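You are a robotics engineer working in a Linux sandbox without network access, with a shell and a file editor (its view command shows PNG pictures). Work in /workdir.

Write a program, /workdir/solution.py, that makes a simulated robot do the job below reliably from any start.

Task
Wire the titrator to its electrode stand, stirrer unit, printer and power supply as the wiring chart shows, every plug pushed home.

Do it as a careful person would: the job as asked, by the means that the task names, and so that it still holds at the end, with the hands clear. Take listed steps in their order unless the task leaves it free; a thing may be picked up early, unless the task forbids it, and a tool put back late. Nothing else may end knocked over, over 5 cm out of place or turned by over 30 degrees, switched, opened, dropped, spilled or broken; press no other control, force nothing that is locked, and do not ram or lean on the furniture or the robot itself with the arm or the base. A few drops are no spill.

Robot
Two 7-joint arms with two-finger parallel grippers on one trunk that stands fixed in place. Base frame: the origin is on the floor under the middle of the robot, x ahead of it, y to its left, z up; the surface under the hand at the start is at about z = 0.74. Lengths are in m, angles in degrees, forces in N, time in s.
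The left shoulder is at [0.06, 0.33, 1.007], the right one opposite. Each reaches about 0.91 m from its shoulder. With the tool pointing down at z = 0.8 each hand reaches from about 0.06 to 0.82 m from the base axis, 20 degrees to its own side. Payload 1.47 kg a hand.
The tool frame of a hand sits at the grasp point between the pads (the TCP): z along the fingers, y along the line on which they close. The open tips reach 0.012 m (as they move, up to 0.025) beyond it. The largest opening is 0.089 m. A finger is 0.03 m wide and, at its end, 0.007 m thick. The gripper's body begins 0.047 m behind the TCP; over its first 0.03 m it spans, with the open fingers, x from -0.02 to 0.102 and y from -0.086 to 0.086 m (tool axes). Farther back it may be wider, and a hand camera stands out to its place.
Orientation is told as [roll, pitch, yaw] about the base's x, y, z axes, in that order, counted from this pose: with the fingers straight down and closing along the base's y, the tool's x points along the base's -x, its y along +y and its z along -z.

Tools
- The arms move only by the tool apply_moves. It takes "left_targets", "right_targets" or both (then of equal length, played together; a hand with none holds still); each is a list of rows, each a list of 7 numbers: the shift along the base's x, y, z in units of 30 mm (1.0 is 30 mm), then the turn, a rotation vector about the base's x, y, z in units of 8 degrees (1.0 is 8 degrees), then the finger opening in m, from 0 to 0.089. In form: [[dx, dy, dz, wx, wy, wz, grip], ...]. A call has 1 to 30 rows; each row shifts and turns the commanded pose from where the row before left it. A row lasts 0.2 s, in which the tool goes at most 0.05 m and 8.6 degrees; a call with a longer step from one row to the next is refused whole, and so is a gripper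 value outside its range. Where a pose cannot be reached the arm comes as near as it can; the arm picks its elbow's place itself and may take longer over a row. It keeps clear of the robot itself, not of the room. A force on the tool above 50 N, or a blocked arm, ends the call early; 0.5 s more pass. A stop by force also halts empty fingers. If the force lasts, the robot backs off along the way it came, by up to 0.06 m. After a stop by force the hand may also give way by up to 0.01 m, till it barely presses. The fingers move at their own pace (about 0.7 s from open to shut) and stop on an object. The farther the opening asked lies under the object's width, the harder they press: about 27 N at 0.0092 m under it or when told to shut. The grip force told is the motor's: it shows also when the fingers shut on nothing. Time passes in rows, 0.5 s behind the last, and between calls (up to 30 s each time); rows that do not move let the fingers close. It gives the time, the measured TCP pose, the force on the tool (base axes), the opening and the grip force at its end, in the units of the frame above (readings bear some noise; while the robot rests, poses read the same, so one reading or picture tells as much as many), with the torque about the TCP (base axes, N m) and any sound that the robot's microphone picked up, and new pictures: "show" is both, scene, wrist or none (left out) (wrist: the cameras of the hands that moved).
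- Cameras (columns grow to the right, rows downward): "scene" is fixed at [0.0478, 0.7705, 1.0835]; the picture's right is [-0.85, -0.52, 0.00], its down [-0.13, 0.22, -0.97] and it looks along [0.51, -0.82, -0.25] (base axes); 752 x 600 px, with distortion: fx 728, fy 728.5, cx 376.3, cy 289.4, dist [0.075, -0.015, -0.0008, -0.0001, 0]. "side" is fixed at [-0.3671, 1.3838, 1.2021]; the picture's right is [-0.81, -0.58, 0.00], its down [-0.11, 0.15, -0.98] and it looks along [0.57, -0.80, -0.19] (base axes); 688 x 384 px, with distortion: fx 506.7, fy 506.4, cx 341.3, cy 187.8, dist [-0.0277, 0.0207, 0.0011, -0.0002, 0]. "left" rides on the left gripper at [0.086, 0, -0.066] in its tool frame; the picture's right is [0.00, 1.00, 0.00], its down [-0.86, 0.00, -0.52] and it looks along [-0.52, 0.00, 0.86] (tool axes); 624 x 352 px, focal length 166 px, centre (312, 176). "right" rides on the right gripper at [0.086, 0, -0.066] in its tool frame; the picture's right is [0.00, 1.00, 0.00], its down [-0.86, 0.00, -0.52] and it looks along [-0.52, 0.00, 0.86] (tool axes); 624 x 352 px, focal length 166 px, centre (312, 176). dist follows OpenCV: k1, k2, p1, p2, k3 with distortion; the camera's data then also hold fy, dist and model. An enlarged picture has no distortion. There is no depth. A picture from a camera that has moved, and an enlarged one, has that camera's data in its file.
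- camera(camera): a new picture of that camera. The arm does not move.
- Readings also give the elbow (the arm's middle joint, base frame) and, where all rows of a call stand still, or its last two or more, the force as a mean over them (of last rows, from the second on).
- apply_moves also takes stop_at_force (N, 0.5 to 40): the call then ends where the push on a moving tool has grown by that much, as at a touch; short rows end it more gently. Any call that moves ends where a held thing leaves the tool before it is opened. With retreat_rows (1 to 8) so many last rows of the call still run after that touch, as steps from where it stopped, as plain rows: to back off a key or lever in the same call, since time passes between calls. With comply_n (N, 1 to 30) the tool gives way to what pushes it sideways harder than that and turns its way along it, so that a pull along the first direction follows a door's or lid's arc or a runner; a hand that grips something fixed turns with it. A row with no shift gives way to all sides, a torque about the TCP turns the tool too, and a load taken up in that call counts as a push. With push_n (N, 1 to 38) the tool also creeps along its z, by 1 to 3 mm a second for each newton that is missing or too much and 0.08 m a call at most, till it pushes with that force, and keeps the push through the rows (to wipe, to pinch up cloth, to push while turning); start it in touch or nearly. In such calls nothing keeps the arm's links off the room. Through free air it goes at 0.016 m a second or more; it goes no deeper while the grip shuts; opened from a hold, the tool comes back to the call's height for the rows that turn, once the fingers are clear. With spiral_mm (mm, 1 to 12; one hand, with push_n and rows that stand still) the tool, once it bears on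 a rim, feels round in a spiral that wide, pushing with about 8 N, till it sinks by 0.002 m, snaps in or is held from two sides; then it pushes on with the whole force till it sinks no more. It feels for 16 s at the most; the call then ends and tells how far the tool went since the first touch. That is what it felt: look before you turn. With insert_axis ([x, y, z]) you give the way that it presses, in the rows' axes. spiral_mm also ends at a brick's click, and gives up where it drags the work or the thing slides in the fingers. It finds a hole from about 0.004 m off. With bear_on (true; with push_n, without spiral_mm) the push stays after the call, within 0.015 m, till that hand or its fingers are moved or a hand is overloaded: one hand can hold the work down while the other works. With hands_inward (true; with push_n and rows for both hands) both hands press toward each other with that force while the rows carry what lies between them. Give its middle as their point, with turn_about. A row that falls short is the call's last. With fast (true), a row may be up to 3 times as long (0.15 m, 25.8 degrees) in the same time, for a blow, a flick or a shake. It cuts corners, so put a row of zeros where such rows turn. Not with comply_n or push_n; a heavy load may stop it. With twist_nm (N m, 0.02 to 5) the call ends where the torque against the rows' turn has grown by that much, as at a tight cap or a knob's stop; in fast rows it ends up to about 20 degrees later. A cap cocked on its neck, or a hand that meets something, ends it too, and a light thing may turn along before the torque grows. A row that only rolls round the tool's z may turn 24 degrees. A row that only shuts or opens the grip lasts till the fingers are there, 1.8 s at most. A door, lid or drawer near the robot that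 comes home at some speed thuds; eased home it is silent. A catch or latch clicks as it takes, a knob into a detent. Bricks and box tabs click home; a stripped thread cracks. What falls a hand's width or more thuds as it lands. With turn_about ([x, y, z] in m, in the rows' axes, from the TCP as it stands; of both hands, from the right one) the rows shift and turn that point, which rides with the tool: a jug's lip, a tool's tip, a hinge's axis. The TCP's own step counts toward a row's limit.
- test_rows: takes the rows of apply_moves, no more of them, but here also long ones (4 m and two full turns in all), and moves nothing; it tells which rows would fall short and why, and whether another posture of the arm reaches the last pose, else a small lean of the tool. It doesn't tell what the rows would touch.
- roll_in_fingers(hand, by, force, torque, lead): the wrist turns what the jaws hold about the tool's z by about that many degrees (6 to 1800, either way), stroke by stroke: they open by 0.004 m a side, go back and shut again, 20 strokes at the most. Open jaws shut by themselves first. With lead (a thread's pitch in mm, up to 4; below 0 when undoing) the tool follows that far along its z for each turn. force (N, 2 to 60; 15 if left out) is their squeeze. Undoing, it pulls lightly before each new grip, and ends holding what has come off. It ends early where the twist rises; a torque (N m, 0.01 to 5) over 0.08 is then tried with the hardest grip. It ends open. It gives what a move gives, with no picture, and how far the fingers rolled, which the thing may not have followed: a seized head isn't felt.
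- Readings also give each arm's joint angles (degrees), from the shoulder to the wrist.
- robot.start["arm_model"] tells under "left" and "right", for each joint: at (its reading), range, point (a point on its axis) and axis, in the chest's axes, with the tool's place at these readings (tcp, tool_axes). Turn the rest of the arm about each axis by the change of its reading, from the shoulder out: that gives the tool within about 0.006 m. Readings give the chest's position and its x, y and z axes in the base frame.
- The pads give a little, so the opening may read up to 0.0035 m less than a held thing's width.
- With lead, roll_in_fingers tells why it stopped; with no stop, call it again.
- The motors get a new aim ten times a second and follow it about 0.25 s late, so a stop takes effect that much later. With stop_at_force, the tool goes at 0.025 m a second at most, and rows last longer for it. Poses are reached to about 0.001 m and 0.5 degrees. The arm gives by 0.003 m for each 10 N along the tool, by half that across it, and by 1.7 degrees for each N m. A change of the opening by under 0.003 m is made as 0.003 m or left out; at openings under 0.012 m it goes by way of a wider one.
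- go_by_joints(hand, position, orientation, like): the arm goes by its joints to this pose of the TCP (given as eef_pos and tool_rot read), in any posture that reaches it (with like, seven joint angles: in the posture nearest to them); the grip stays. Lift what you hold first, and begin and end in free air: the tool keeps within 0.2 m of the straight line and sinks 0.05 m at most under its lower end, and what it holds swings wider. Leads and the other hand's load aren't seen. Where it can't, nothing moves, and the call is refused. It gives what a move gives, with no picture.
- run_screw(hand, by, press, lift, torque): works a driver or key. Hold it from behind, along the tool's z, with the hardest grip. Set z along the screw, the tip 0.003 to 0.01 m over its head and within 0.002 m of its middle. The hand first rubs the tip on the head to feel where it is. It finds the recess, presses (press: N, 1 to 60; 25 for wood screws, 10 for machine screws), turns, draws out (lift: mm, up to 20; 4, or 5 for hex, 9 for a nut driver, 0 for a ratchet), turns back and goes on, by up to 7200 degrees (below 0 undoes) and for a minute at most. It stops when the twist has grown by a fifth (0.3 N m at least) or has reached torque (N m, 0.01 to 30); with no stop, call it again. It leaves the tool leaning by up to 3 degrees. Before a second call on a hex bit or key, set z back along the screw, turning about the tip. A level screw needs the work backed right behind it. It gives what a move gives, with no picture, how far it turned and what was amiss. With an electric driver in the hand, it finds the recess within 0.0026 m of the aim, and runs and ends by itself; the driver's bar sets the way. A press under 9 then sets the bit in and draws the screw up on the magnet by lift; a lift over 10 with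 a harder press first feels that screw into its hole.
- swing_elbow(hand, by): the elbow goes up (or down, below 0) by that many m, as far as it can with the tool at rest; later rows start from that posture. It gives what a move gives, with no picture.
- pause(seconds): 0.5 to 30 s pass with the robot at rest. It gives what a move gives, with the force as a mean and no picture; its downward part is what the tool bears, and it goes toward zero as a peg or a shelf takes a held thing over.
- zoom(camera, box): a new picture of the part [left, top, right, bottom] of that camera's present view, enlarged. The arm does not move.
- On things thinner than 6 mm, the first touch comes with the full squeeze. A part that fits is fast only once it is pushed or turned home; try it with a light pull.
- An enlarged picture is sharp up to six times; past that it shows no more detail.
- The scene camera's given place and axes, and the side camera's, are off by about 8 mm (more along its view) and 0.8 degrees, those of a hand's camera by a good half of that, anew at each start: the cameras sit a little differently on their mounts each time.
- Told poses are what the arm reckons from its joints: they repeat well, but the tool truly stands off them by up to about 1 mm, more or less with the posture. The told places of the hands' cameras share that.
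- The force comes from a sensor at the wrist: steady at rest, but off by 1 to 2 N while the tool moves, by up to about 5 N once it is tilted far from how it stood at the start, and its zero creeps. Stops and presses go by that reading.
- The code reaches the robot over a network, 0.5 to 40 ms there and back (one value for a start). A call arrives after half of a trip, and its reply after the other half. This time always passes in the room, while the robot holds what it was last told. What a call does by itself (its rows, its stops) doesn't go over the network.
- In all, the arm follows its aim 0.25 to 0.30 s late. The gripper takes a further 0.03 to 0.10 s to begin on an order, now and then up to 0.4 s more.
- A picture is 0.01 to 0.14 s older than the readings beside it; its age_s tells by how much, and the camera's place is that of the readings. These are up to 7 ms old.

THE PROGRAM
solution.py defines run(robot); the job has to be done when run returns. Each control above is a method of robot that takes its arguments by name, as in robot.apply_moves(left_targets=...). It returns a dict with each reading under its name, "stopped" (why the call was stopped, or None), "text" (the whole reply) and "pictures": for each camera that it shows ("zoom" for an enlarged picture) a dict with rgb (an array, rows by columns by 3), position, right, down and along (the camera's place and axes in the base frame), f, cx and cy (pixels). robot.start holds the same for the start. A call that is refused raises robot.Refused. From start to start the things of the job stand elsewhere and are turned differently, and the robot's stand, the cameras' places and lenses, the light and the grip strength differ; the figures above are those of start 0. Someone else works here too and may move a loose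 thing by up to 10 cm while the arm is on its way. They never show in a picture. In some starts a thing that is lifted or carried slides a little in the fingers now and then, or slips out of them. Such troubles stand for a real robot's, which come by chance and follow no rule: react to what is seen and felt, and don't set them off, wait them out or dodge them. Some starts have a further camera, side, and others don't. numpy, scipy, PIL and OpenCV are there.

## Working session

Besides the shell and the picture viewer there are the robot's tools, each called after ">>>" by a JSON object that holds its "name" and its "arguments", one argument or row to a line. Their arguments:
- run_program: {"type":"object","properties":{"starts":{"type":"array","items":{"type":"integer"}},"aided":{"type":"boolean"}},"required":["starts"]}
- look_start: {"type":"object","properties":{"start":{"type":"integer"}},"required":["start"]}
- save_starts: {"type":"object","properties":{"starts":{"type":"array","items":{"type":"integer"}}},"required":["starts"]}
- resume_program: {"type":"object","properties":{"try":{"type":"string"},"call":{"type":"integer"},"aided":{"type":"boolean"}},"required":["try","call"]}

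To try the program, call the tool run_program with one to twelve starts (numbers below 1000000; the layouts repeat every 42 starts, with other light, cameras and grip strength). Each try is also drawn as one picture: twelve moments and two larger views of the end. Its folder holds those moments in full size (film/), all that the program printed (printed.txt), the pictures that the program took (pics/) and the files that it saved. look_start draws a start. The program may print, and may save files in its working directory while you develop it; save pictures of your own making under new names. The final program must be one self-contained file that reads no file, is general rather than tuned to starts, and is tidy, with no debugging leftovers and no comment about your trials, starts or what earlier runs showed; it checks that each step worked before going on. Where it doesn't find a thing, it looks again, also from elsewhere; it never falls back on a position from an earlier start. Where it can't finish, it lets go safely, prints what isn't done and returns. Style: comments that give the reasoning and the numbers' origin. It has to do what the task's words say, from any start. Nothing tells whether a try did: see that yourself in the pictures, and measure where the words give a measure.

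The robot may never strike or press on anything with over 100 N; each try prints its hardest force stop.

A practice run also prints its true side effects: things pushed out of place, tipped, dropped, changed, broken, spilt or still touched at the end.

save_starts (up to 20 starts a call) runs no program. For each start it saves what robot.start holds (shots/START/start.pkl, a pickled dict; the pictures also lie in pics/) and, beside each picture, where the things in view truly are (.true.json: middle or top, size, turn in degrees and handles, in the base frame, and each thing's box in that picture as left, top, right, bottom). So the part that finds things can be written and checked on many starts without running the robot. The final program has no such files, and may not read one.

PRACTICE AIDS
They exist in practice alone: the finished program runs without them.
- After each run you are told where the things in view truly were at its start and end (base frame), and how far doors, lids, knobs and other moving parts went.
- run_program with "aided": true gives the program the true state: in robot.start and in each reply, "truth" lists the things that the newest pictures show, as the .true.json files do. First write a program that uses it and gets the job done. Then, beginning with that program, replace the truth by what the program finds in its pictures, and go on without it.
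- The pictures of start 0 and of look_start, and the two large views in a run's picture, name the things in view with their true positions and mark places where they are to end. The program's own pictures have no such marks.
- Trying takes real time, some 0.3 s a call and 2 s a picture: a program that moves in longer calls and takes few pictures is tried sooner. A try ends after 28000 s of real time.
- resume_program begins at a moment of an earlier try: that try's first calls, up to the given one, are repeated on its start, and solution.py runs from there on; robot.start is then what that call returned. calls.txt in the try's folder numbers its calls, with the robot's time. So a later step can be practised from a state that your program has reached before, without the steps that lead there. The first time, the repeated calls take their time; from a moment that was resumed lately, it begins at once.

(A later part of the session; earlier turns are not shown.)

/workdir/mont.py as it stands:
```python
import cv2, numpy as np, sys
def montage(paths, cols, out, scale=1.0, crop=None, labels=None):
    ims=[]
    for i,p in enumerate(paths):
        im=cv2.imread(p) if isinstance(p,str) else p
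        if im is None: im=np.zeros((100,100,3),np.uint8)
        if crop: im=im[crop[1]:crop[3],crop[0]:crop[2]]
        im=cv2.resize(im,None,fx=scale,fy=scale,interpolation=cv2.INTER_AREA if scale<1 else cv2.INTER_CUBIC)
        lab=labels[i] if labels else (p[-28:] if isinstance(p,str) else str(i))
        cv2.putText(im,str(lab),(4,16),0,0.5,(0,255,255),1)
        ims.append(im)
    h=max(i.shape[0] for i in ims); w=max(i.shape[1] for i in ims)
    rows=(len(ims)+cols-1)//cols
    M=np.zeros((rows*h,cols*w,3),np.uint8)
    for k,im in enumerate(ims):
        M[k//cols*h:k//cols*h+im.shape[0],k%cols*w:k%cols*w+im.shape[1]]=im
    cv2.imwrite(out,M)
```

```bash
cd /workdir && cat runs/009_start10/dbg.txt | head -60; cat runs/009_start10/printed.txt; cat dev/rp.py
```

```text
[6] left calibrated 0.92 [-2. 8.7 -0.3][0.1 0.3 0.2]
[20] right calibrated 0.78 [-1.4 0.4 3.2][0.1 -0.2 0.3]
[23] survey sti 0.85 [510.2 253.4 786.][0. 0. 3.] tit 0.84 [502.4 48.6 786.][0. 0. 3.] pri 0.80 [470. -155.6 786.][0. 0. 0.] pow 0.80 [513.3 -271.8 786.][0. 0. -9.] ele 0.70 [502.4 377.4 786.][0. 0. 12.]
[25] plugs blue 0.84 [386.4 -198.2 746.5][0. 0. 0.] 0.81 [383.4 -142.2 746.5][0. 0. 0.]
[25] plugs black 0.73 [427.4 -51.2 746.5][0. 0. -10.] 0.70 [435.4 3.8 746.5][0. 0. -10.] 0.65 [215.4 -88.2 746.5][0. 0. 80.] 0.49 [223.4 -302.2 746.5][0. 0. -60.] 0.47 [506.4 -239.2 746.5][0. 0. 80.] 0.43 [492.4 69.8 746.5][-0. -0. -90.] 0.40 [498.4 -47.2 746.5][-0. -0. -90.]
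[28] plugs red 0.86 [445.1 154.6 746.5][0. 0. -10.] 0.80 [454.1 206.6 746.5][0. 0. -10.]
[28] plugs yellow 0.84 [399.1 357.6 746.5][0. 0. 0.] 0.82 [384.1 296.6 746.5][0. 0. 0.]
[28] plan 0.74
[31] plugs blue 0.82 [383.3 -142.1 746.5][0. 0. 0.] 0.78 [386.3 -198.1 746.5][0. 0. 0.]
[31] plugs black 0.76 [435.3 3.9 746.5][0. 0. -10.] 0.75 [427.3 -51.1 746.5][0. 0. -10.] 0.58 [223.3 -275.1 746.5][0. 0. -60.] 0.56 [504.3 -248.1 746.5][0. 0. 90.] 0.49 [216.3 -66.1 746.5][0. 0. 70.] 0.44 [489.3 108.9 746.5][0. 0. 100.] 0.42 [493.3 58.9 746.5][-0. -0. -90.]
[31] CONNECT right Socket(colour='black', unit='power supply', index=0) [427.3 -51.1 746.5][0. 0. -10.]
[34] plugs black 0.49 [404.3 -46.1 746.5][0. 0. 0.] 0.44 [435.3 -43.1 746.5][0. 0. 0.]
[34] TROUBLE the black plug is no longer where it was
[38] plugs blue 0.84 [385.4 -197.9 746.5][0. 0. 0.] 0.81 [383.4 -141.9 746.5][0. 0. 0.]
[38] plugs black 0.75 [427.4 -50.9 746.5][0. 0. -10.] 0.70 [435.4 4.1 746.5][0. 0. -10.] 0.60 [224.4 -298.9 746.5][0. 0. -60.] 0.49 [506.4 -239.9 746.5][0. 0. 90.]
[38] plan 0.74
[38] CONNECT right Socket(colour='black', unit='power supply', index=0) [427.4 -50.9 746.5][0. 0. -10.]
[41] plugs black 0.51 [403.4 -46.9 746.5][0. 0. 0.] 0.44 [435.4 -42.9 746.5][0. 0. 0.]
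[41] hover [-25.8 -0.7 0.][0. 0. 8.3] 0.15
[43] plugs black 0.41 [419.9 -55.2 746.5][0. 0. 180.]
[43] TROUBLE the black plug is no longer where it was
[47] plugs blue 0.84 [385.9 -198.4 746.5][0. 0. 0.] 0.82 [383.9 -142.4 746.5][0. 0. 0.]
[47] plugs black 0.79 [427.9 -51.4 746.5][0. 0. -10.] 0.73 [435.9 3.6 746.5][0. 0. -10.] 0.60 [214.9 -86.4 746.5][0. 0. 80.] 0.57 [224.9 -301.4 746.5][0. 0. -60.] 0.49 [506.9 -240.4 746.5][0. 0. 90.] 0.42 [492.9 61.6 746.5][-0. -0. -90.]
[47] plan 0.75
[47] CONNECT right Socket(colour='black', unit='power supply', index=0) [427.9 -51.4 746.5][0. 0. -10.]
[50] plugs black 0.50 [401.9 -46.4 746.5][0. 0. 180.] 0.43 [434.9 -42.4 746.5][0. 0. 0.]
[50] TROUBLE the black plug is no longer where it was
[54] plugs blue 0.85 [386.4 -198.7 746.5][0. 0. 0.] 0.81 [384.4 -142.7 746.5][0. 0. 0.]
[54] plugs black 0.78 [427.4 -51.7 746.5][0. 0. -10.] 0.73 [435.4 3.3 746.5][0. 0. -10.] 0.64 [214.4 -86.7 746.5][0. 0. 80.] 0.49 [223.4 -299.7 746.5][0. 0. -60.] 0.47 [506.4 -240.7 746.5][0. 0. 80.]
[54] plan 0.75
[54] CONNECT right Socket(colour='black', unit='power supply', index=0) [427.4 -51.7 746.5][0. 0. -10.]
[57] plugs black 0.45 [434.4 -43.7 746.5][0. 0. 0.]
[57] TROUBLE the black plug is no longer where it was
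[61] plugs blue 0.84 [385.8 -197.6 746.5][0. 0. 0.] 0.82 [382.8 -142.6 746.5][0. 0. 0.]
[61] plugs black 0.73 [426.8 -51.6 746.5][0. 0. -10.] 0.72 [434.8 3.4 746.5][0. 0. -10.] 0.65 [214.8 -85.6 746.5][0. 0. 80.] 0.58 [223.8 -300.6 746.5][0. 0. -60.] 0.49 [506.8 -239.6 746.5][0. 0. 90.] 0.43 [490.8 61.4 746.5][0. 0. 100.] 0.41 [496.8 -47.6 746.5][-0. -0. -90.]
[61] plan 0.74
[61] CONNECT right Socket(colour='black', unit='power supply', index=0) [426.8 -51.6 746.5][0. 0. -10.]
[64] plugs black 0.53 [402.8 -47.6 746.5][0. 0. 0.] 0.44 [433.8 -44.6 746.5][0. 0. 0.]
[64] hover [-25.8 -0.5 0.][0. 0. 8.3] 0.15
[66] plugs black 0.41 [415.3 -53.7 746.5][0. 0. -20.]
[66] TROUBLE the black plug is no longer where it was
[70] plugs blue 0.85 [385. -197.4 746.5][0. 0. 0.] 0.81 [384. -142.4 746.5][0. 0. 0.]
[70] plugs black 0.74 [427. -51.4 746.5][0. 0. -10.] 0.73 [435. 3.6 746.5][0. 0. -10.] 0.59 [224. -299.4 746.5][0. 0. -60.] 0.49 [506. -239.4 746.5][0. 0. 90.] 0.46 [213. -94.4 746.5][0. 0. 80.] 0.42 [489. 99.6 746.5][0. 0. 100.]
[70] plan 0.74
[70] CONNECT right Socket(colour='black', unit='power supply', index=0) [427. -51.4 746.5][0. 0. -10.]
[73] plugs black 0.53 [403. -47.4 746.5][0. 0. 0.] 0.41 [432. -60.4 746.5][0. 0. -10.]
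[73] hover [-25.8 -0.8 0.][0. 0. 8.2] 0.16
[75] plugs black 0.40 [425.4 -55.7 746.5][-0. -0. -160.]
[75] TROUBLE the black plug is no longer where it was
[79] plugs blue 0.86 [386.2 -197.8 746.5][0. 0. 0.] 0.82 [383.2 -142.8 746.5][0. 0. 0.]
[79] plugs black 0.78 [427.2 -50.8 746.5][0. 0. -10.] 0.74 [435.2 3.2 746.5][0. 0. -10.] 0.50 [223.2 -299.8 746.5][0. 0. -60.] 0.49 [505.2 -239.8 746.5][0. 0. 80.] 0.45 [213.2 -92.8 746.5][0. 0. -80.]
[79] plan 0.74
[79] CONNECT right Socket(colour='black', unit='power supply', index=0) [427.2 -50.8 746.5][0. 0. -10.]
[82] plugs black 0.54 [403.2 -46.8 746.5][0. 0. 0.] 0.42 [434.2 -43.8 746.5][0. 0. 0.]
[82] hover [-26.1 -1.1 0.][0. 0. 8.3] 0.17
[84] plugs black 0.42 [419.3 -56.3 746.5][0. 0. 180.]
[84] TROUBLE the black plug is no longer where it was
[88] plugs blue 0.84 [386. -198.4 746.5][0. 0. 0.] 0.81 [383. -142.4 746.5][0. 0. 0.]
[88] plugs black 0.76 [427. -51.4 746.5][0. 0. -10.] 0.73 [435. 3.6 746.5][0. 0. -10.] 0.58 [224. -301.4 746.5][0. 0. -60.] 0.48 [503. -231.4 746.5][0. 0. -30.] 0.46 [213. -94.4 746.5][0. 0. 80.] 0.42 [489. 84.6 746.5][0. 0. 100.] 0.42 [493. 46.6 746.5][-0. -0. -90.]
[88] plan 0.75
Not done: the red lead is not plugged into the electrode stand.
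Not done: the red lead is not plugged into the titrator.
Not done: the yellow lead is not plugged into the stirrer unit.
Not done: the yellow lead is not plugged into the titrator.
Not done: the blue lead is not plugged into the printer.
Not done: the blue lead is not plugged into the titrator.
Not done: the black lead is not plugged into the power supply.
Not done: the black lead is not plugged into the titrator.
calls 126 real 187
"""offline access to a recorded run"""
import sys,glob,pickle,time; sys.path.insert(0,'dev'); sys.path.insert(0,'.')
import p1_vision as V
from p1_vision import *
from mont import montage
np.set_printoptions(precision=2,suppress=True,linewidth=220)
def fmt(p): return '%s %s' % (p.p * 1e3, Rotation.from_matrix(p.R).as_rotvec(degrees=True))
def tface(t): return level([*t['centre'][:2],BENCH+.046],t['yaw']+90).moved([-.07,0,0])
class Rec:
    def __init__(s,run):
        if not run.startswith('runs/'): run='runs/'+run
        s.run=run; s.log=pickle.load(open(run+'/calls.pkl','rb')); s.mount={}
        for h in('left','right'):
            s.mount[h]=CAMERA
            idx=[i for i,(n,kw,r) in enumerate(s.log) if n=='zoom' and kw['camera']==h][:2]
            if idx: s.mount[h]=calibrate([s.view(i) for i in idx])[0]
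    def st(s,i):
        while not(isinstance(s.log[i][2],dict) and 'left_grip_width' in s.log[i][2]): i-=1
        return s.log[i][2]
    def pics(s): return [i for i,(n,kw,r) in enumerate(s.log) if n in('zoom','camera')]
    def view(s,i):
        n,kw,r=s.log[i]; h=kw['camera']
        return View(r['pictures']['zoom' if n=='zoom' else h],s.mount[h],s.st(i)[h+'_grip_width'])
    def truth(s,i,name): return [t for t in s.log[i][2].get('truth') or [] if t['name']==name]
def img(v,s=1): return cv2.resize(v.rgb[...,::-1].astype(np.uint8),None,fx=s,fy=s,interpolation=cv2.INTER_CUBIC)
def draw(v,c,pose,im,col=(0,255,0),s=1):
    for cloud in PARTS[c]:
        h=cv2.convexHull((v.project(pose(cloud))*s+(s-1)/2).astype(np.float32))
        cv2.polylines(im,[(h*16).round().astype(np.int32)],True,col,1,cv2.LINE_AA,4)
def drawface(v,n,pose,im,col=(255,0,255),s=1):
    for pts in (along_lines(rectangle(0,*label_frame(n),2.5))[0],hole_outlines(n)[0]):
        for u in v.project(pose(pts))*s+(s-1)/2: cv2.circle(im,tuple((u*16).round().astype(int)),12,col,-1,cv2.LINE_AA,4)
if __name__=='__main__':
    R=Rec(sys.argv[1]); idx=eval(sys.argv[2]) if len(sys.argv)>2 else R.pics(); sc=float(sys.argv[3]) if len(sys.argv)>3 else 1
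    idx=[i for i in idx if i in R.pics()]
    montage([img(R.view(i)) for i in idx],int(3/sc),'v/m1.png',sc,labels=idx)
```

```bash
cd /workdir && cat runs/009_start9/dbg.txt | cut -c1-170
```

```text
[6] left calibrated 0.85 [6.3 0.3 -4.4][0.1 -0.1 0.1]
[15] right calibrated 0.87 [4.2 -0.5 10.4][0.3 0.1 -0.3]
[18] survey tit 0.87 [542. 105.7 786.][0. 0. -6.] sti 0.86 [566. 301.9 786.][0. 0. 0.] pri 0.85 [566. -100.6 786.][0. 0. 0.] pow 0.78 [569. -229.4 786.][0. 0. 0.] ele 0.7
[20] plugs blue 0.77 [450.5 -209.2 746.5][0. 0. -30.] 0.75 [480.5 -162.2 746.5][0. 0. -30.]
[20] plugs black 0.84 [474.5 -34.2 746.5][0. 0. 10.] 0.78 [477.5 -87.2 746.5][0. 0. 10.] 0.54 [559.5 -119.2 746.5][0. 0. 100.] 0.50 [274.5 -89.2 746.5][-0. -0. -110.] 0.4
[23] plugs red 0.82 [454.4 142.3 746.5][0. 0. 20.] 0.78 [435.4 194.3 746.5][0. 0. 20.]
[23] plugs yellow 0.78 [445.4 353.3 746.5][0. 0. 30.] 0.72 [473.4 306.3 746.5][0. 0. 30.]
[23] plan 1.33
[23] CONNECT left Socket(colour='red', unit='electrode stand', index=0) [435.4 194.3 746.5][0. 0. 20.]
[26] plugs red 0.84 [435.4 192.3 746.5][0. 0. 10.]
[26] hover [-1.2 -1.6 0.][0. 0. -5.7] 1.00
[27] down [0.2 -0.3 1.3][-0.1 0.1 -0.1] True
[29] held 16.00 27.70 [7.9 -0. -22.2][-0.1 2.5 0.3] 0.98
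[32] face electrode stand 0.75 [1.5 0.5 0.][0. 0. -3.] fit [0.1 -0.2 1.2][-0.1 0.2 -1.6] 1.00
[34] lineup hold [7.9 -0. -22.3][-0.1 2.8 0.3] 1.00 face [-0.2 1.9 -1.9][0.2 -0.2 -0.] 1.00
[35] aimed [-3.6 0.2 0.2][-0.3 0.1 -0.3]
[36] touch [2.2 0. -0.5][-0.2 0.1 -0.3] [-0.1 -0. -0.5]
[37] push [3.6 0.1 -1.][0.2 0.2 -0.3] [-2.27 -0.97 -0.7] 
[38] push [4.8 -0.2 -1.][-0.1 0.1 0.1] [-4.86 -1.44 -0.8] 
[39] push [7.4 0. -1.][0. -0.2 0.1] [-2.87 -0.98 -0.1] 
[40] push [8.9 0.1 -1.][-0.2 0.3 0.1] [-8.63 -2.45 2.6] 
[41] push [9.4 0.1 -1.1][0.1 0.5 0.3] [-10.58 -0.81 1.1] 
[42] push [10.7 0.1 -1.1][0.1 0.2 -0.2] [-14.85 -2.03 2.9] 
[43] push [14.5 -0.1 -0.8][0.3 0.2 -0.] [-9.43 1.03 -1.5] SNAP
[45] push [14.5 0. -0.7][0.2 -0.3 0.4] [-2.17 2.44 -3.8] 
[46] push [14.5 -0.1 -0.6][-0.3 -0.4 0.1] [-1.37 2.46 -2.7] 
[47] push [14.5 -0.1 -0.6][-0.2 -0.4 -0.2] [2.02 2.66 -2.2] 
[48] push [14.3 -0.1 -0.7][0. -0.4 -0.4] [6.27 0.98 -1.6] 
[49] push [12.9 -0. -1.][0.1 -0.5 -0.3] [7.75 1.93 -2.2] 
[50] push [11.3 0.1 -1.][0. -0.1 -0.2] [7.31 -0.39 0.] 
[51] push [11.2 0.1 -1.][0. -0. -0.1] [2.91 -0.22 1.6] 
[52] push [11.3 0.1 -1.][0. 0.2 -0.1] [2.6 -0.02 0.8] 
[53] push [11.2 0.1 -1.][-0.1 0.3 -0.2] [0.47 -2.29 2.4] 
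[54] DONE Socket(colour='red', unit='electrode stand', index=0)
[58] plugs red 0.83 [460.7 154.4 746.5][0. 0. -70.]
[58] plugs yellow 0.84 [444.7 352.4 746.5][0. 0. 30.] 0.79 [473.7 305.4 746.5][0. 0. 30.]
[58] plan 0.96
[58] CONNECT left Socket(colour='red', unit='titrator', index=0) [460.7 154.4 746.5][0. 0. -70.]
[61] plugs red 0.84 [457.7 149.4 746.5][0. 0. -70.]
[61] hover [3.4 -3.5 0.][0. 0. 4.8] 1.00
[62] down [0.5 -0. -0.1][0.3 0.2 0.] False
[64] held 16.00 27.60 [7.3 -0. -20.4][-0.1 1.2 0.1] 1.00
[67] face titrator 0.91 [3. -0.6 0.][0. 0. 0.] fit [-1.4 2.3 2.4][-0.1 0. 0.8] 0.98
[69] lineup hold [7.5 -0.1 -20.6][-0.2 1.8 -0.1] 1.00 face [0.3 -0.9 -2.4][0. -0. 0.1] 0.88
[70] aimed [-3. -0.6 0.1][-0.1 0. -0.1]
[71] aimed [-4.5 -0.2 0.2][-0.2 0. 0.]
[72] touch [2.9 -0.3 -1.2][-0.2 0.3 -0.1] [-0.11 0.09 -0.2]
[73] push [3.1 -0.3 -1.3][0.2 0.1 0.4] [-3.96 -1.75 -1.1] 
[74] push [5. -0.6 -1.8][0.1 0.1 -0.2] [-3.43 -0.91 -2.2] 
[75] push [9.2 -0.6 -1.7][0. -0.1 0.2] [-3.5 -1.31 -0.7] 
[76] push [11. -0.6 -2.][0. 0.3 0.3] [-11.26 -0.99 2.3] 
[77] push [11.5 -0.4 -1.9][-0.2 0.2 -0.3] [-13.1 -0.55 1.1] 
[78] push [15.7 -0.4 -1.9][0. -0.1 0.3] [-8.33 -1.14 -0.8] SNAP
[80] push [15.7 -0.4 -1.9][0.1 -0.4 0.3] [-2.63 0.17 -4.9] 
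[81] push [15.6 -0.4 -1.9][0.1 -0.2 -0.1] [-0.28 -0.23 -3.] 
[82] push [15.6 -0.5 -1.8][-0.3 -0.6 0.] [4.93 1.04 -3.] 
[83] push [14.5 -0.5 -1.8][-0.1 -0.4 0.] [7.85 0.89 -4.] 
[84] push [12.7 -0.6 -1.9][0.1 -0.1 0.1] [7.98 0.6 -1.9] 
[85] push [8.8 -0.4 -2.1][0. 0. 0.1] [2.81 0.05 2.7] 
[86] push [8.8 -0.5 -2.1][0. 0. -0.] [1.54 -0.37 3.2] 
[87] push [8.7 -0.4 -2.1][0. 0.3 0.1] [-0.09 -0.11 2.9] 
[88] DONE Socket(colour='red', unit='titrator', index=0)
[92] plugs yellow 0.82 [445.7 353.2 746.5][0. 0. 30.] 0.76 [473.7 305.2 746.5][0. 0. 30.]
[92] plan 0.96
[95] plugs blue 0.77 [450.2 -208.8 746.5][0. 0. -30.] 0.76 [480.2 -161.8 746.5][0. 0. -30.]
[95] plugs black 0.86 [474.2 -33.8 746.5][0. 0. 10.] 0.80 [477.2 -88.8 746.5][0. 0. 0.] 0.50 [273.2 -251.8 746.5][0. 0. 110.] 0.49 [275.2 -110.8 746.5][-0. -0. -110.] 0.4
[95] CONNECT right Socket(colour='black', unit='titrator', index=5) [474.2 -33.8 746.5][0. 0. 10.]
[98] plugs black 0.71 [474.2 -31.8 746.5][0. 0. 10.]
[98] hover [0.6 2.5 0.][0. 0. -0.6] 0.91
[99] down [0.2 1.9 0.1][0.1 0. 0.1] False
[101] held 16.00 28.10 [6.7 0.2 -20.6][-0.1 -0.1 -0.] 0.88
[104] face titrator 0.87 [3. -3.1 0.][0. 0. 0.] fit [-2.3 -6.9 2.3][-0. 0.1 -0.2] 0.86
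[106] lineup hold [6.6 0. -20.6][-0.2 -0.5 0.2] 0.95 face [0.1 2.1 -2.5][0.1 -0.1 0.1] 0.64
[107] aimed [-4. -0.5 -0.][-0.1 0. -0.1]
[108] aimed [-4.3 0.7 -0.1][-0.1 0. -0.1]
[109] aimed [-4.2 -0.4 -0.1][-0.1 0. -0.1]
[110] touch [2.1 -0.2 -1.][-0.1 0. 0.4] [-0.3 -0.03 -0.3]
[111] push [2.8 -0.3 -0.8][-0.1 0.2 -0.] [-2.58 0.77 -1.5] 
[112] push [4.3 -0. -1.][-0.2 0. 0.1] [-5.11 -0.16 0.9] 
[113] push [4.7 0.1 -0.9][-0.2 0.2 0.2] [-6.21 -0.16 0.] 
[114] push [6.6 0.2 -1.][0. 0.3 -0.1] [-9.44 -1.06 1.5] 
[115] push [7.3 -0.1 -0.9][0.1 0.1 -0.1] [-12.77 -3.07 3.] 
[116] push [7.7 0. -0.8][0.1 0.2 0.] [-15.24 -2.49 3.7] 
[117] push [11.6 0.1 -1.][-0.1 -0.1 0.5] [-10.8 0.62 -0.5] SNAP
[119] push [11.6 0. -0.9][-0.1 -0.2 -0.] [-4.46 2.71 -4.3] 
[120] push [11.7 -0. -1.][-0.1 -0.3 -0.1] [-1.9 2.14 -3.8] 
[121] push [11.6 -0.1 -0.9][0.1 -0.4 -0.1] [0.67 2.57 -3.3] 
[122] push [11.6 -0. -0.9][0.2 -0.6 -0.1] [3.64 3.04 -3.] 
[123] push [11.5 -0.1 -0.9][-0.1 -0.5 -0.3] [4.43 1.01 -1.9] 
[124] push [11.2 -0.1 -0.9][0.2 -0.5 0.] [8.07 1.84 -3.3] 
[125] push [11. -0.1 -0.9][-0.2 0.2 -0.2] [2.14 -1.41 2.3] 
[126] push [11. -0.1 -0.9][-0.1 0.2 -0.1] [2.08 -0.81 2.6] 
[127] push [11. -0.1 -1.][-0.1 -0.1 0.3] [2.97 -0.63 0.7] 
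[128] push [11. -0. -1.][0. 0.2 0.3] [2.77 -0.65 2.3] 
[129] push [11. -0. -1.][0. 0.3 0.3] [1. -1.01 2.9] 
[130] DONE Socket(colour='black', unit='titrator', index=5)
[134] plugs blue 0.76 [480.4 -163.2 746.5][0. 0. -30.] 0.75 [449.4 -209.2 746.5][0. 0. -30.]
[134] plugs black 0.86 [477.4 -88.2 746.5][0. 0. 0.] 0.48 [562.4 -224.2 746.5][-0. -0. -90.] 0.48 [525.4 4.8 746.5][-0. -0. -100.] 0.44 [543.4 189.8 746.5][0. 0. 90.] 0.3
[134] plan 0.99
[134] CONNECT right Socket(colour='blue', unit='printer', index=0) [449.4 -209.2 746.5][0. 0. -30.]
[137] plugs blue 0.89 [448.4 -210.2 746.5][0. 0. -30.] 0.89 [479.4 -165.2 746.5][0. 0. -30.]
[137] hover [-0.8 -2. 0.][0. 0. -3.1] 1.00
[138] down [0.4 0.2 0.][0.2 0.1 -0.2] False
[140] held 16.00 28.10 [7.1 0. -20.7][-0.2 0.5 -0.4] 0.98
[143] face printer 0.86 [4.7 -4.1 0.][0. 0. 3.] fit [1.5 -5.6 2.1][-0.2 0.3 -0.6] 0.94
[145] lineup hold [7.2 0. -20.7][-0.3 0.9 -0.4] 1.00 face [-0.6 1.9 -2.7][0.1 -0.3 0.] 0.75
[146] aimed [-4.1 -0.1 0.4][0. 0.1 0.]
[147] touch [1.4 -0.3 -0.9][-0.1 0.3 0.] [-0.9 -0.01 -0.3]
[148] push [2.3 0.1 -0.7][0.2 0.2 0.1] [-2.81 0.77 -2.4] 
[149] push [3.3 -0.1 -0.7][0. 0.1 0.] [-7.89 -1.38 1.5] 
[150] push [3.5 -0.2 -0.7][-0.1 0.3 0.1] [-9.79 -1.1 0.7] 
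[151] push [5.2 -0.2 -0.8][0. 0.4 0.1] [-11.69 -0.92 1.3] 
[152] push [5.6 -0.2 -0.9][-0.4 0.3 -0.3] [-13.69 -1.14 2.3] 
[153] push [10.3 -0.5 -0.8][0. -0. -0.1] [-8.1 0.02 -1.2] SNAP
[155] push [10.3 -0.5 -0.8][0.1 -0.2 -0.1] [-2.12 1.58 -4.9] 
[156] push [10.3 -0.5 -0.8][0.1 -0.3 -0.1] [-3.41 0.97 -3.1] 
[157] push [10.4 -0.5 -0.9][0.2 -0.3 -0.1] [-1.5 0.38 -0.7] 
[158] push [10.4 -0.6 -0.8][0.1 -0.6 -0.2] [2.99 0.53 -2.3] 
[159] push [10.3 -0.5 -0.8][-0.1 -0.5 0.3] [6.99 1.47 -2.7] 
[160] push [8.1 -0.6 -0.8][-0.1 -0.1 0.1] [7.7 0.48 -1.3] 
[161] push [1.6 0.3 -0.7][0. 0.5 0.] [-1.3 -0.21 3.4] 
[162] DONE Socket(colour='blue', unit='printer', index=0)
[166] plugs blue 0.69 [543.2 -109.8 746.5][0. 0. 10.] 0.61 [480.2 -161.8 746.5][0. 0. -30.]
[166] plugs black 0.82 [477.2 -86.8 746.5][0. 0. 0.] 0.50 [543.2 190.2 746.5][0. 0. 90.] 0.50 [558.2 -130.8 746.5][0. 0. 100.] 0.46 [559.2 -214.8 746.5][-0. -0. -100.] 0.
[166] plan 1.64
[169] plugs yellow 0.83 [445.2 352.6 746.5][0. 0. 30.] 0.76 [473.2 304.6 746.5][0. 0. 30.]
[169] CONNECT left Socket(colour='yellow', unit='titrator', index=2) [473.2 304.6 746.5][0. 0. 30.]
[172] plugs yellow 0.95 [474.2 305.6 746.5][0. 0. 30.] 0.76 [443.2 351.6 746.5][0. 0. 30.]
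[172] hover [0.8 0.4 0.][0. 0. 0.] 1.00
[173] down [-0.6 0. 0.3][0.1 0. 0.2] False
[175] held 16.00 27.60 [7.6 -0. -20.9][-0.1 1.3 -0.1] 1.00
[178] face titrator 0.71 [-0. 1.9 0.][0. 0. 0.] fit [-3.8 3.5 1.9][0. 0. 0.2] 0.93
[180] lineup hold [7.4 0. -20.7][-0.1 1.1 0.2] 1.00 face [-0.2 -1.1 -2.][-0.1 -0. 0.2] 1.00
[181] aimed [-4.1 -0.8 0.5][-0.1 -0.1 -0.2]
[182] aimed [-3.6 0.6 0.4][-0.1 0.1 0.3]
[183] aimed [-3.8 -0.2 -0.8][-0.1 0.1 0.3]
[184] touch [3.7 -0.1 -1.2][-0.1 0.2 0.3] [-0.81 0.03 -0.3]
[185] push [4.5 -0.6 -1.3][0.2 0.1 -0.] [-3.04 0.35 -1.3] 
[186] push [5.7 -0.4 -1.2][0.1 0.2 -0.] [-5.51 -0.16 -0.1] 
[187] push [7.7 -0.6 -1.2][0.1 -0. -0.] [-4.37 0.64 -0.4] 
[188] push [9.9 -0.5 -1.][0.1 0.2 -0.1] [-12.68 0.44 3.9] 
[189] push [13.4 -0.3 -1.2][-0.1 -0.1 -0.2] [-8. -0.37 0.5] SNAP
[191] push [13.4 -0.4 -1.1][-0.1 -0.5 -0.1] [0.39 0.13 -3.] 
[192] push [13.4 -0.3 -1.2][0. -0.1 0.1] [5.28 -0.76 -4.6] 
[193] push [12.5 -0.2 -1.][-0.1 -0.3 0.1] [8.03 -1.23 -4.2] 
[194] push [11. -0.3 -1.1][0. -0.4 0.2] [7.82 0.06 -2.5] 
[195] push [6.8 -0.3 -1.5][-0.4 -0.1 0.1] [2.64 -0.38 2.4] 
[196] push [6.5 -0.2 -1.4][0.2 0.2 0.1] [2.45 -0.5 2.1] 
[197] push [6.4 -0.2 -1.4][0.2 0.3 0.1] [0.22 -0.28 3.] 
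[198] DONE Socket(colour='yellow', unit='titrator', index=2)
[202] plugs yellow 0.83 [445.2 353.6 746.5][0. 0. 30.]
[202] plan 1.44
[205] plugs blue 0.69 [544.2 -108.8 746.5][0. 0. 10.] 0.59 [480.2 -160.8 746.5][0. 0. -30.]
[205] plugs black 0.86 [478.2 -85.8 746.5][0. 0. 0.] 0.53 [535.2 120.2 746.5][0. 0. 100.] 0.50 [559.2 -130.8 746.5][0. 0. 100.] 0.48 [559.2 -84.8 746.5][-0. -0. -100.] 0.
[205] CONNECT right Socket(colour='black', unit='power supply', index=0) [478.2 -85.8 746.5][0. 0. 0.]
[208] plugs black 0.72 [476.2 -85.8 746.5][0. 0. 0.]
[208] hover [-0.8 -0.1 0.][0. 0. -0.8] 0.98
[209] down [0.2 -0.4 0.3][0.1 -0. -0.1] False
[211] held 16.00 27.80 [7. -0. -20.8][-0.1 -1.4 0.1] 0.90
[214] face power supply 0.81 [1.5 -0.5 0.][0. 0. 3.] fit [-1. 1. 1.6][0.1 0.1 0.6] 0.97
[216] lineup hold [7.8 0. -21.][-0.1 0.5 0.2] 1.00 face [-0.7 -0.9 -2.5][-0.1 -0.1 -0.] 0.81
[217] aimed [-3.6 1.4 -0.1][-0. -0.2 -0.1]
[218] aimed [-4.1 -0.1 -0.3][-0. -0.2 -0.1]
[219] touch [1.7 -0.6 -0.5][0.1 0.2 -0.2] [-0.6 -0.19 0.5]
[220] push [2.9 -0.2 -0.2][-0.1 0.1 0.1] [-3.11 -1.17 1.5] 
[221] push [3.5 -0.5 -0.6][-0.1 0.2 0.1] [-4.91 -1.45 2.2] 
[222] push [4.4 -0.4 -0.2][0.2 0.1 0.2] [-7.81 -0.72 2.2] 
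[223] push [5.6 -0.5 -0.3][-0. 0.2 -0.3] [-8.6 0.09 2.1] 
[224] push [6.8 -0.2 -0.3][0.1 0.3 0.] [-13.5 0.24 2.7] 
[225] push [11. -0.4 -0.6][0.1 0. 0.] [-9.6 0.3 1.3] SNAP
[227] push [11. -0.4 -0.5][0.1 -0.2 0.] [-2.28 1.52 -5.3] 
[228] push [11. -0.5 -0.6][0.2 -0.3 -0.1] [-2.49 1.43 -5.1] 
[229] push [11. -0.5 -0.5][0.2 -0.5 -0.2] [-0.79 0.61 -3.6] 
[230] push [11. -0.5 -0.5][-0.2 -0.2 0.1] [3.09 -0.73 -2.6] 
[231] push [11. -0.5 -0.6][0.1 -0.5 0.1] [7.1 0.23 -3.2] 
[232] push [9.3 -0.3 -0.3][0.2 -0.4 0.] [7.61 0.92 -2.3] 
[233] push [7.7 -0.5 -0.2][-0. -0.1 -0.3] [7.1 -0.17 -0.2] 
[234] push [7.8 -0.4 -0.3][-0. 0. -0.2] [2.7 -0.03 2.] 
[235] push [7.7 -0.4 -0.3][0.1 0.3 0.1] [2.18 -1.52 2.7] 
[236] push [7.7 -0.4 -0.3][0.1 0. 0.1] [0.39 -1. 2.9] 
[237] DONE Socket(colour='black', unit='power supply', index=0)
[241] plugs blue 0.66 [543.9 -109.4 746.5][0. 0. 10.] 0.60 [479.9 -162.4 746.5][0. 0. -40.]
[241] plan 0.77
[241] CONNECT right Socket(colour='blue', unit='titrator', index=4) [543.9 -109.4 746.5][0. 0. 10.]
[244] plugs blue 0.86 [542.9 -109.4 746.5][0. 0. 10.]
[244] hover [-2.1 -0.1 0.][0. 0. -3.6] 0.81
[245] down [-0.1 -0.4 0.8][-0.2 0.3 0.1] False
[247] held 16.00 28.10 [9.5 -0.2 -21.6][-0.1 4.7 0.2] 0.96
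[254] TROUBLE the titrator is not to be seen
[258] plugs blue 0.77 [469.8 88.3 746.5][0. 0. 80.] 0.59 [464.8 -93.7 746.5][0. 0. -20.] 0.45 [418.8 -78.7 746.5][0. 0. 0.]
[258] plan 0.14
[261] plugs yellow 0.81 [445.6 354.1 746.5][0. 0. 30.]
[261] CONNECT left Socket(colour='yellow', unit='stirrer unit', index=0) [445.6 354.1 746.5][0. 0. 30.]
[264] plugs yellow 0.92 [444.6 354.1 746.5][0. 0. 30.]
[264] hover [-0.8 0.1 0.][0. 0. -1.8] 1.00
[265] down [0.7 0.3 -0.2][0. -0.1 0.2] False
[267] held 16.00 27.90 [6.5 -0. -20.4][-0. 1.2 -0.2] 1.00
[270] face stirrer unit 0.86 [3. -0.6 0.][0. 0. 0.] fit [1.2 -0.7 1.][-0. 0.1 -0.] 1.00
[272] lineup hold [6.3 -0. -20.2][-0. 1.3 -0.] 1.00 face [-0.6 2.2 -1.5][0. -0.1 -0.] 1.00
[273] aimed [-3.8 -0.4 0.5][0.1 0.2 0.]
[274] aimed [-3.4 0.2 -0.2][-0.1 -0.3 0.]
[275] touch [2.7 -0.3 -0.9][-0. -0.3 0.] [-0.7 0.2 -0.6]
[276] push [3.5 -0.1 -1.3][-0.1 0.1 -0.1] [-3.3 -0.9 -1.1] 
[277] push [4.7 -0.1 -1.1][-0.1 0.1 -0.1] [-6.1 -0.91 1.4] 
[278] push [7.1 -0.4 -0.9][-0. 0.2 0.1] [-4.2 0.3 -0.8] 
[279] push [8.2 -0.1 -1.][0.2 0.3 0.] [-10.4 -0.91 1.4] 
[280] push [9.4 -0.1 -0.9][0.2 0.5 0.1] [-14.1 -0.61 2.8] 
[281] push [13.4 -0.3 -0.9][-0. 0.1 -0.3] [-8. 0.69 0.4] SNAP
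[283] push [13.5 -0.2 -0.8][-0. -0.4 -0.1] [-2.3 1. -4.7] 
[284] push [13.4 -0.2 -0.8][-0. -0.3 -0.1] [-1.1 0.3 -0.7] 
[285] push [13.5 -0.3 -0.8][-0. -0.5 -0.2] [2.7 0.1 -1.2] 
[286] push [13.3 -0.4 -0.8][0.2 -0.5 -0.1] [8. 0.91 -3.2] 
[287] push [11.5 -0.4 -0.9][-0.1 -0.4 0.4] [8.1 0.51 -1.8] 
[288] push [6.8 -0.3 -0.9][0.2 0.3 -0.1] [2.6 0.2 1.6] 
[289] push [6.7 -0.3 -0.9][0.2 0.3 -0.1] [2.7 0.3 1.6] 
[290] push [6.7 -0.2 -0.9][-0.3 0.3 -0.1] [0.1 0. 2.8] 
[291] DONE Socket(colour='yellow', unit='stirrer unit', index=0)
[293] plan 0.13
[296] plugs blue 0.77 [469.5 88.7 746.5][0. 0. 80.] 0.59 [462.5 -92.3 746.5][0. 0. -30.] 0.46 [417.5 -77.3 746.5][0. 0. 170.]
[296] CONNECT right Socket(colour='blue', unit='titrator', index=4) [469.5 88.7 746.5][0. 0. 80.]
[299] plugs blue 0.80 [466.5 96.7 746.5][0. 0. 70.]
[299] hover [6.4 4.2 0.][0. 0. -9.8] 0.26
[300] down [-0.4 -0.1 -0.5][0.1 -0.1 0.1] False
[301] TROUBLE the blue plug is not squarely in the fingers (20.3 mm)
[305] plugs blue 0.71 [468.8 88.7 746.5][0. 0. 80.] 0.61 [464.8 -93.3 746.5][0. 0. -20.] 0.44 [417.8 -77.3 746.5][0. 0. 170.]
[305] plan 0.14
[305] CONNECT right Socket(colour='blue', unit='titrator', index=4) [468.8 88.7 746.5][0. 0. 80.]
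[308] plugs blue 0.84 [465.8 95.7 746.5][0. 0. 70.]
[308] hover [5.4 3.9 0.][0. 0. -12.3] 0.30
[309] down [0. 0. -0.9][-0. 0.1 0.4] False
[310] TROUBLE the blue plug is not squarely in the fingers (19.6 mm)
[314] plugs blue 0.71 [468.2 88.6 746.5][0. 0. 70.] 0.60 [464.2 -92.4 746.5][0. 0. -20.] 0.46 [419.2 -79.4 746.5][0. 0. 0.]
[314] plan 0.13
[314] CONNECT right Socket(colour='blue', unit='titrator', index=4) [468.2 88.6 746.5][0. 0. 70.]
[317] plugs blue 0.82 [465.2 94.6 746.5][0. 0. 70.]
[317] hover [4.1 3.9 0.][0. 0. -3.] 0.23
[318] down [-0.5 0.9 -0.6][0. 0. 0.2] False
[319] TROUBLE the blue plug is not squarely in the fingers (18.8 mm)
[323] plugs blue 0.71 [468. 88.2 746.5][0. 0. 70.] 0.62 [464. -92.8 746.5][0. 0. -20.] 0.45 [419. -79.8 746.5][0. 0. 0.]
```

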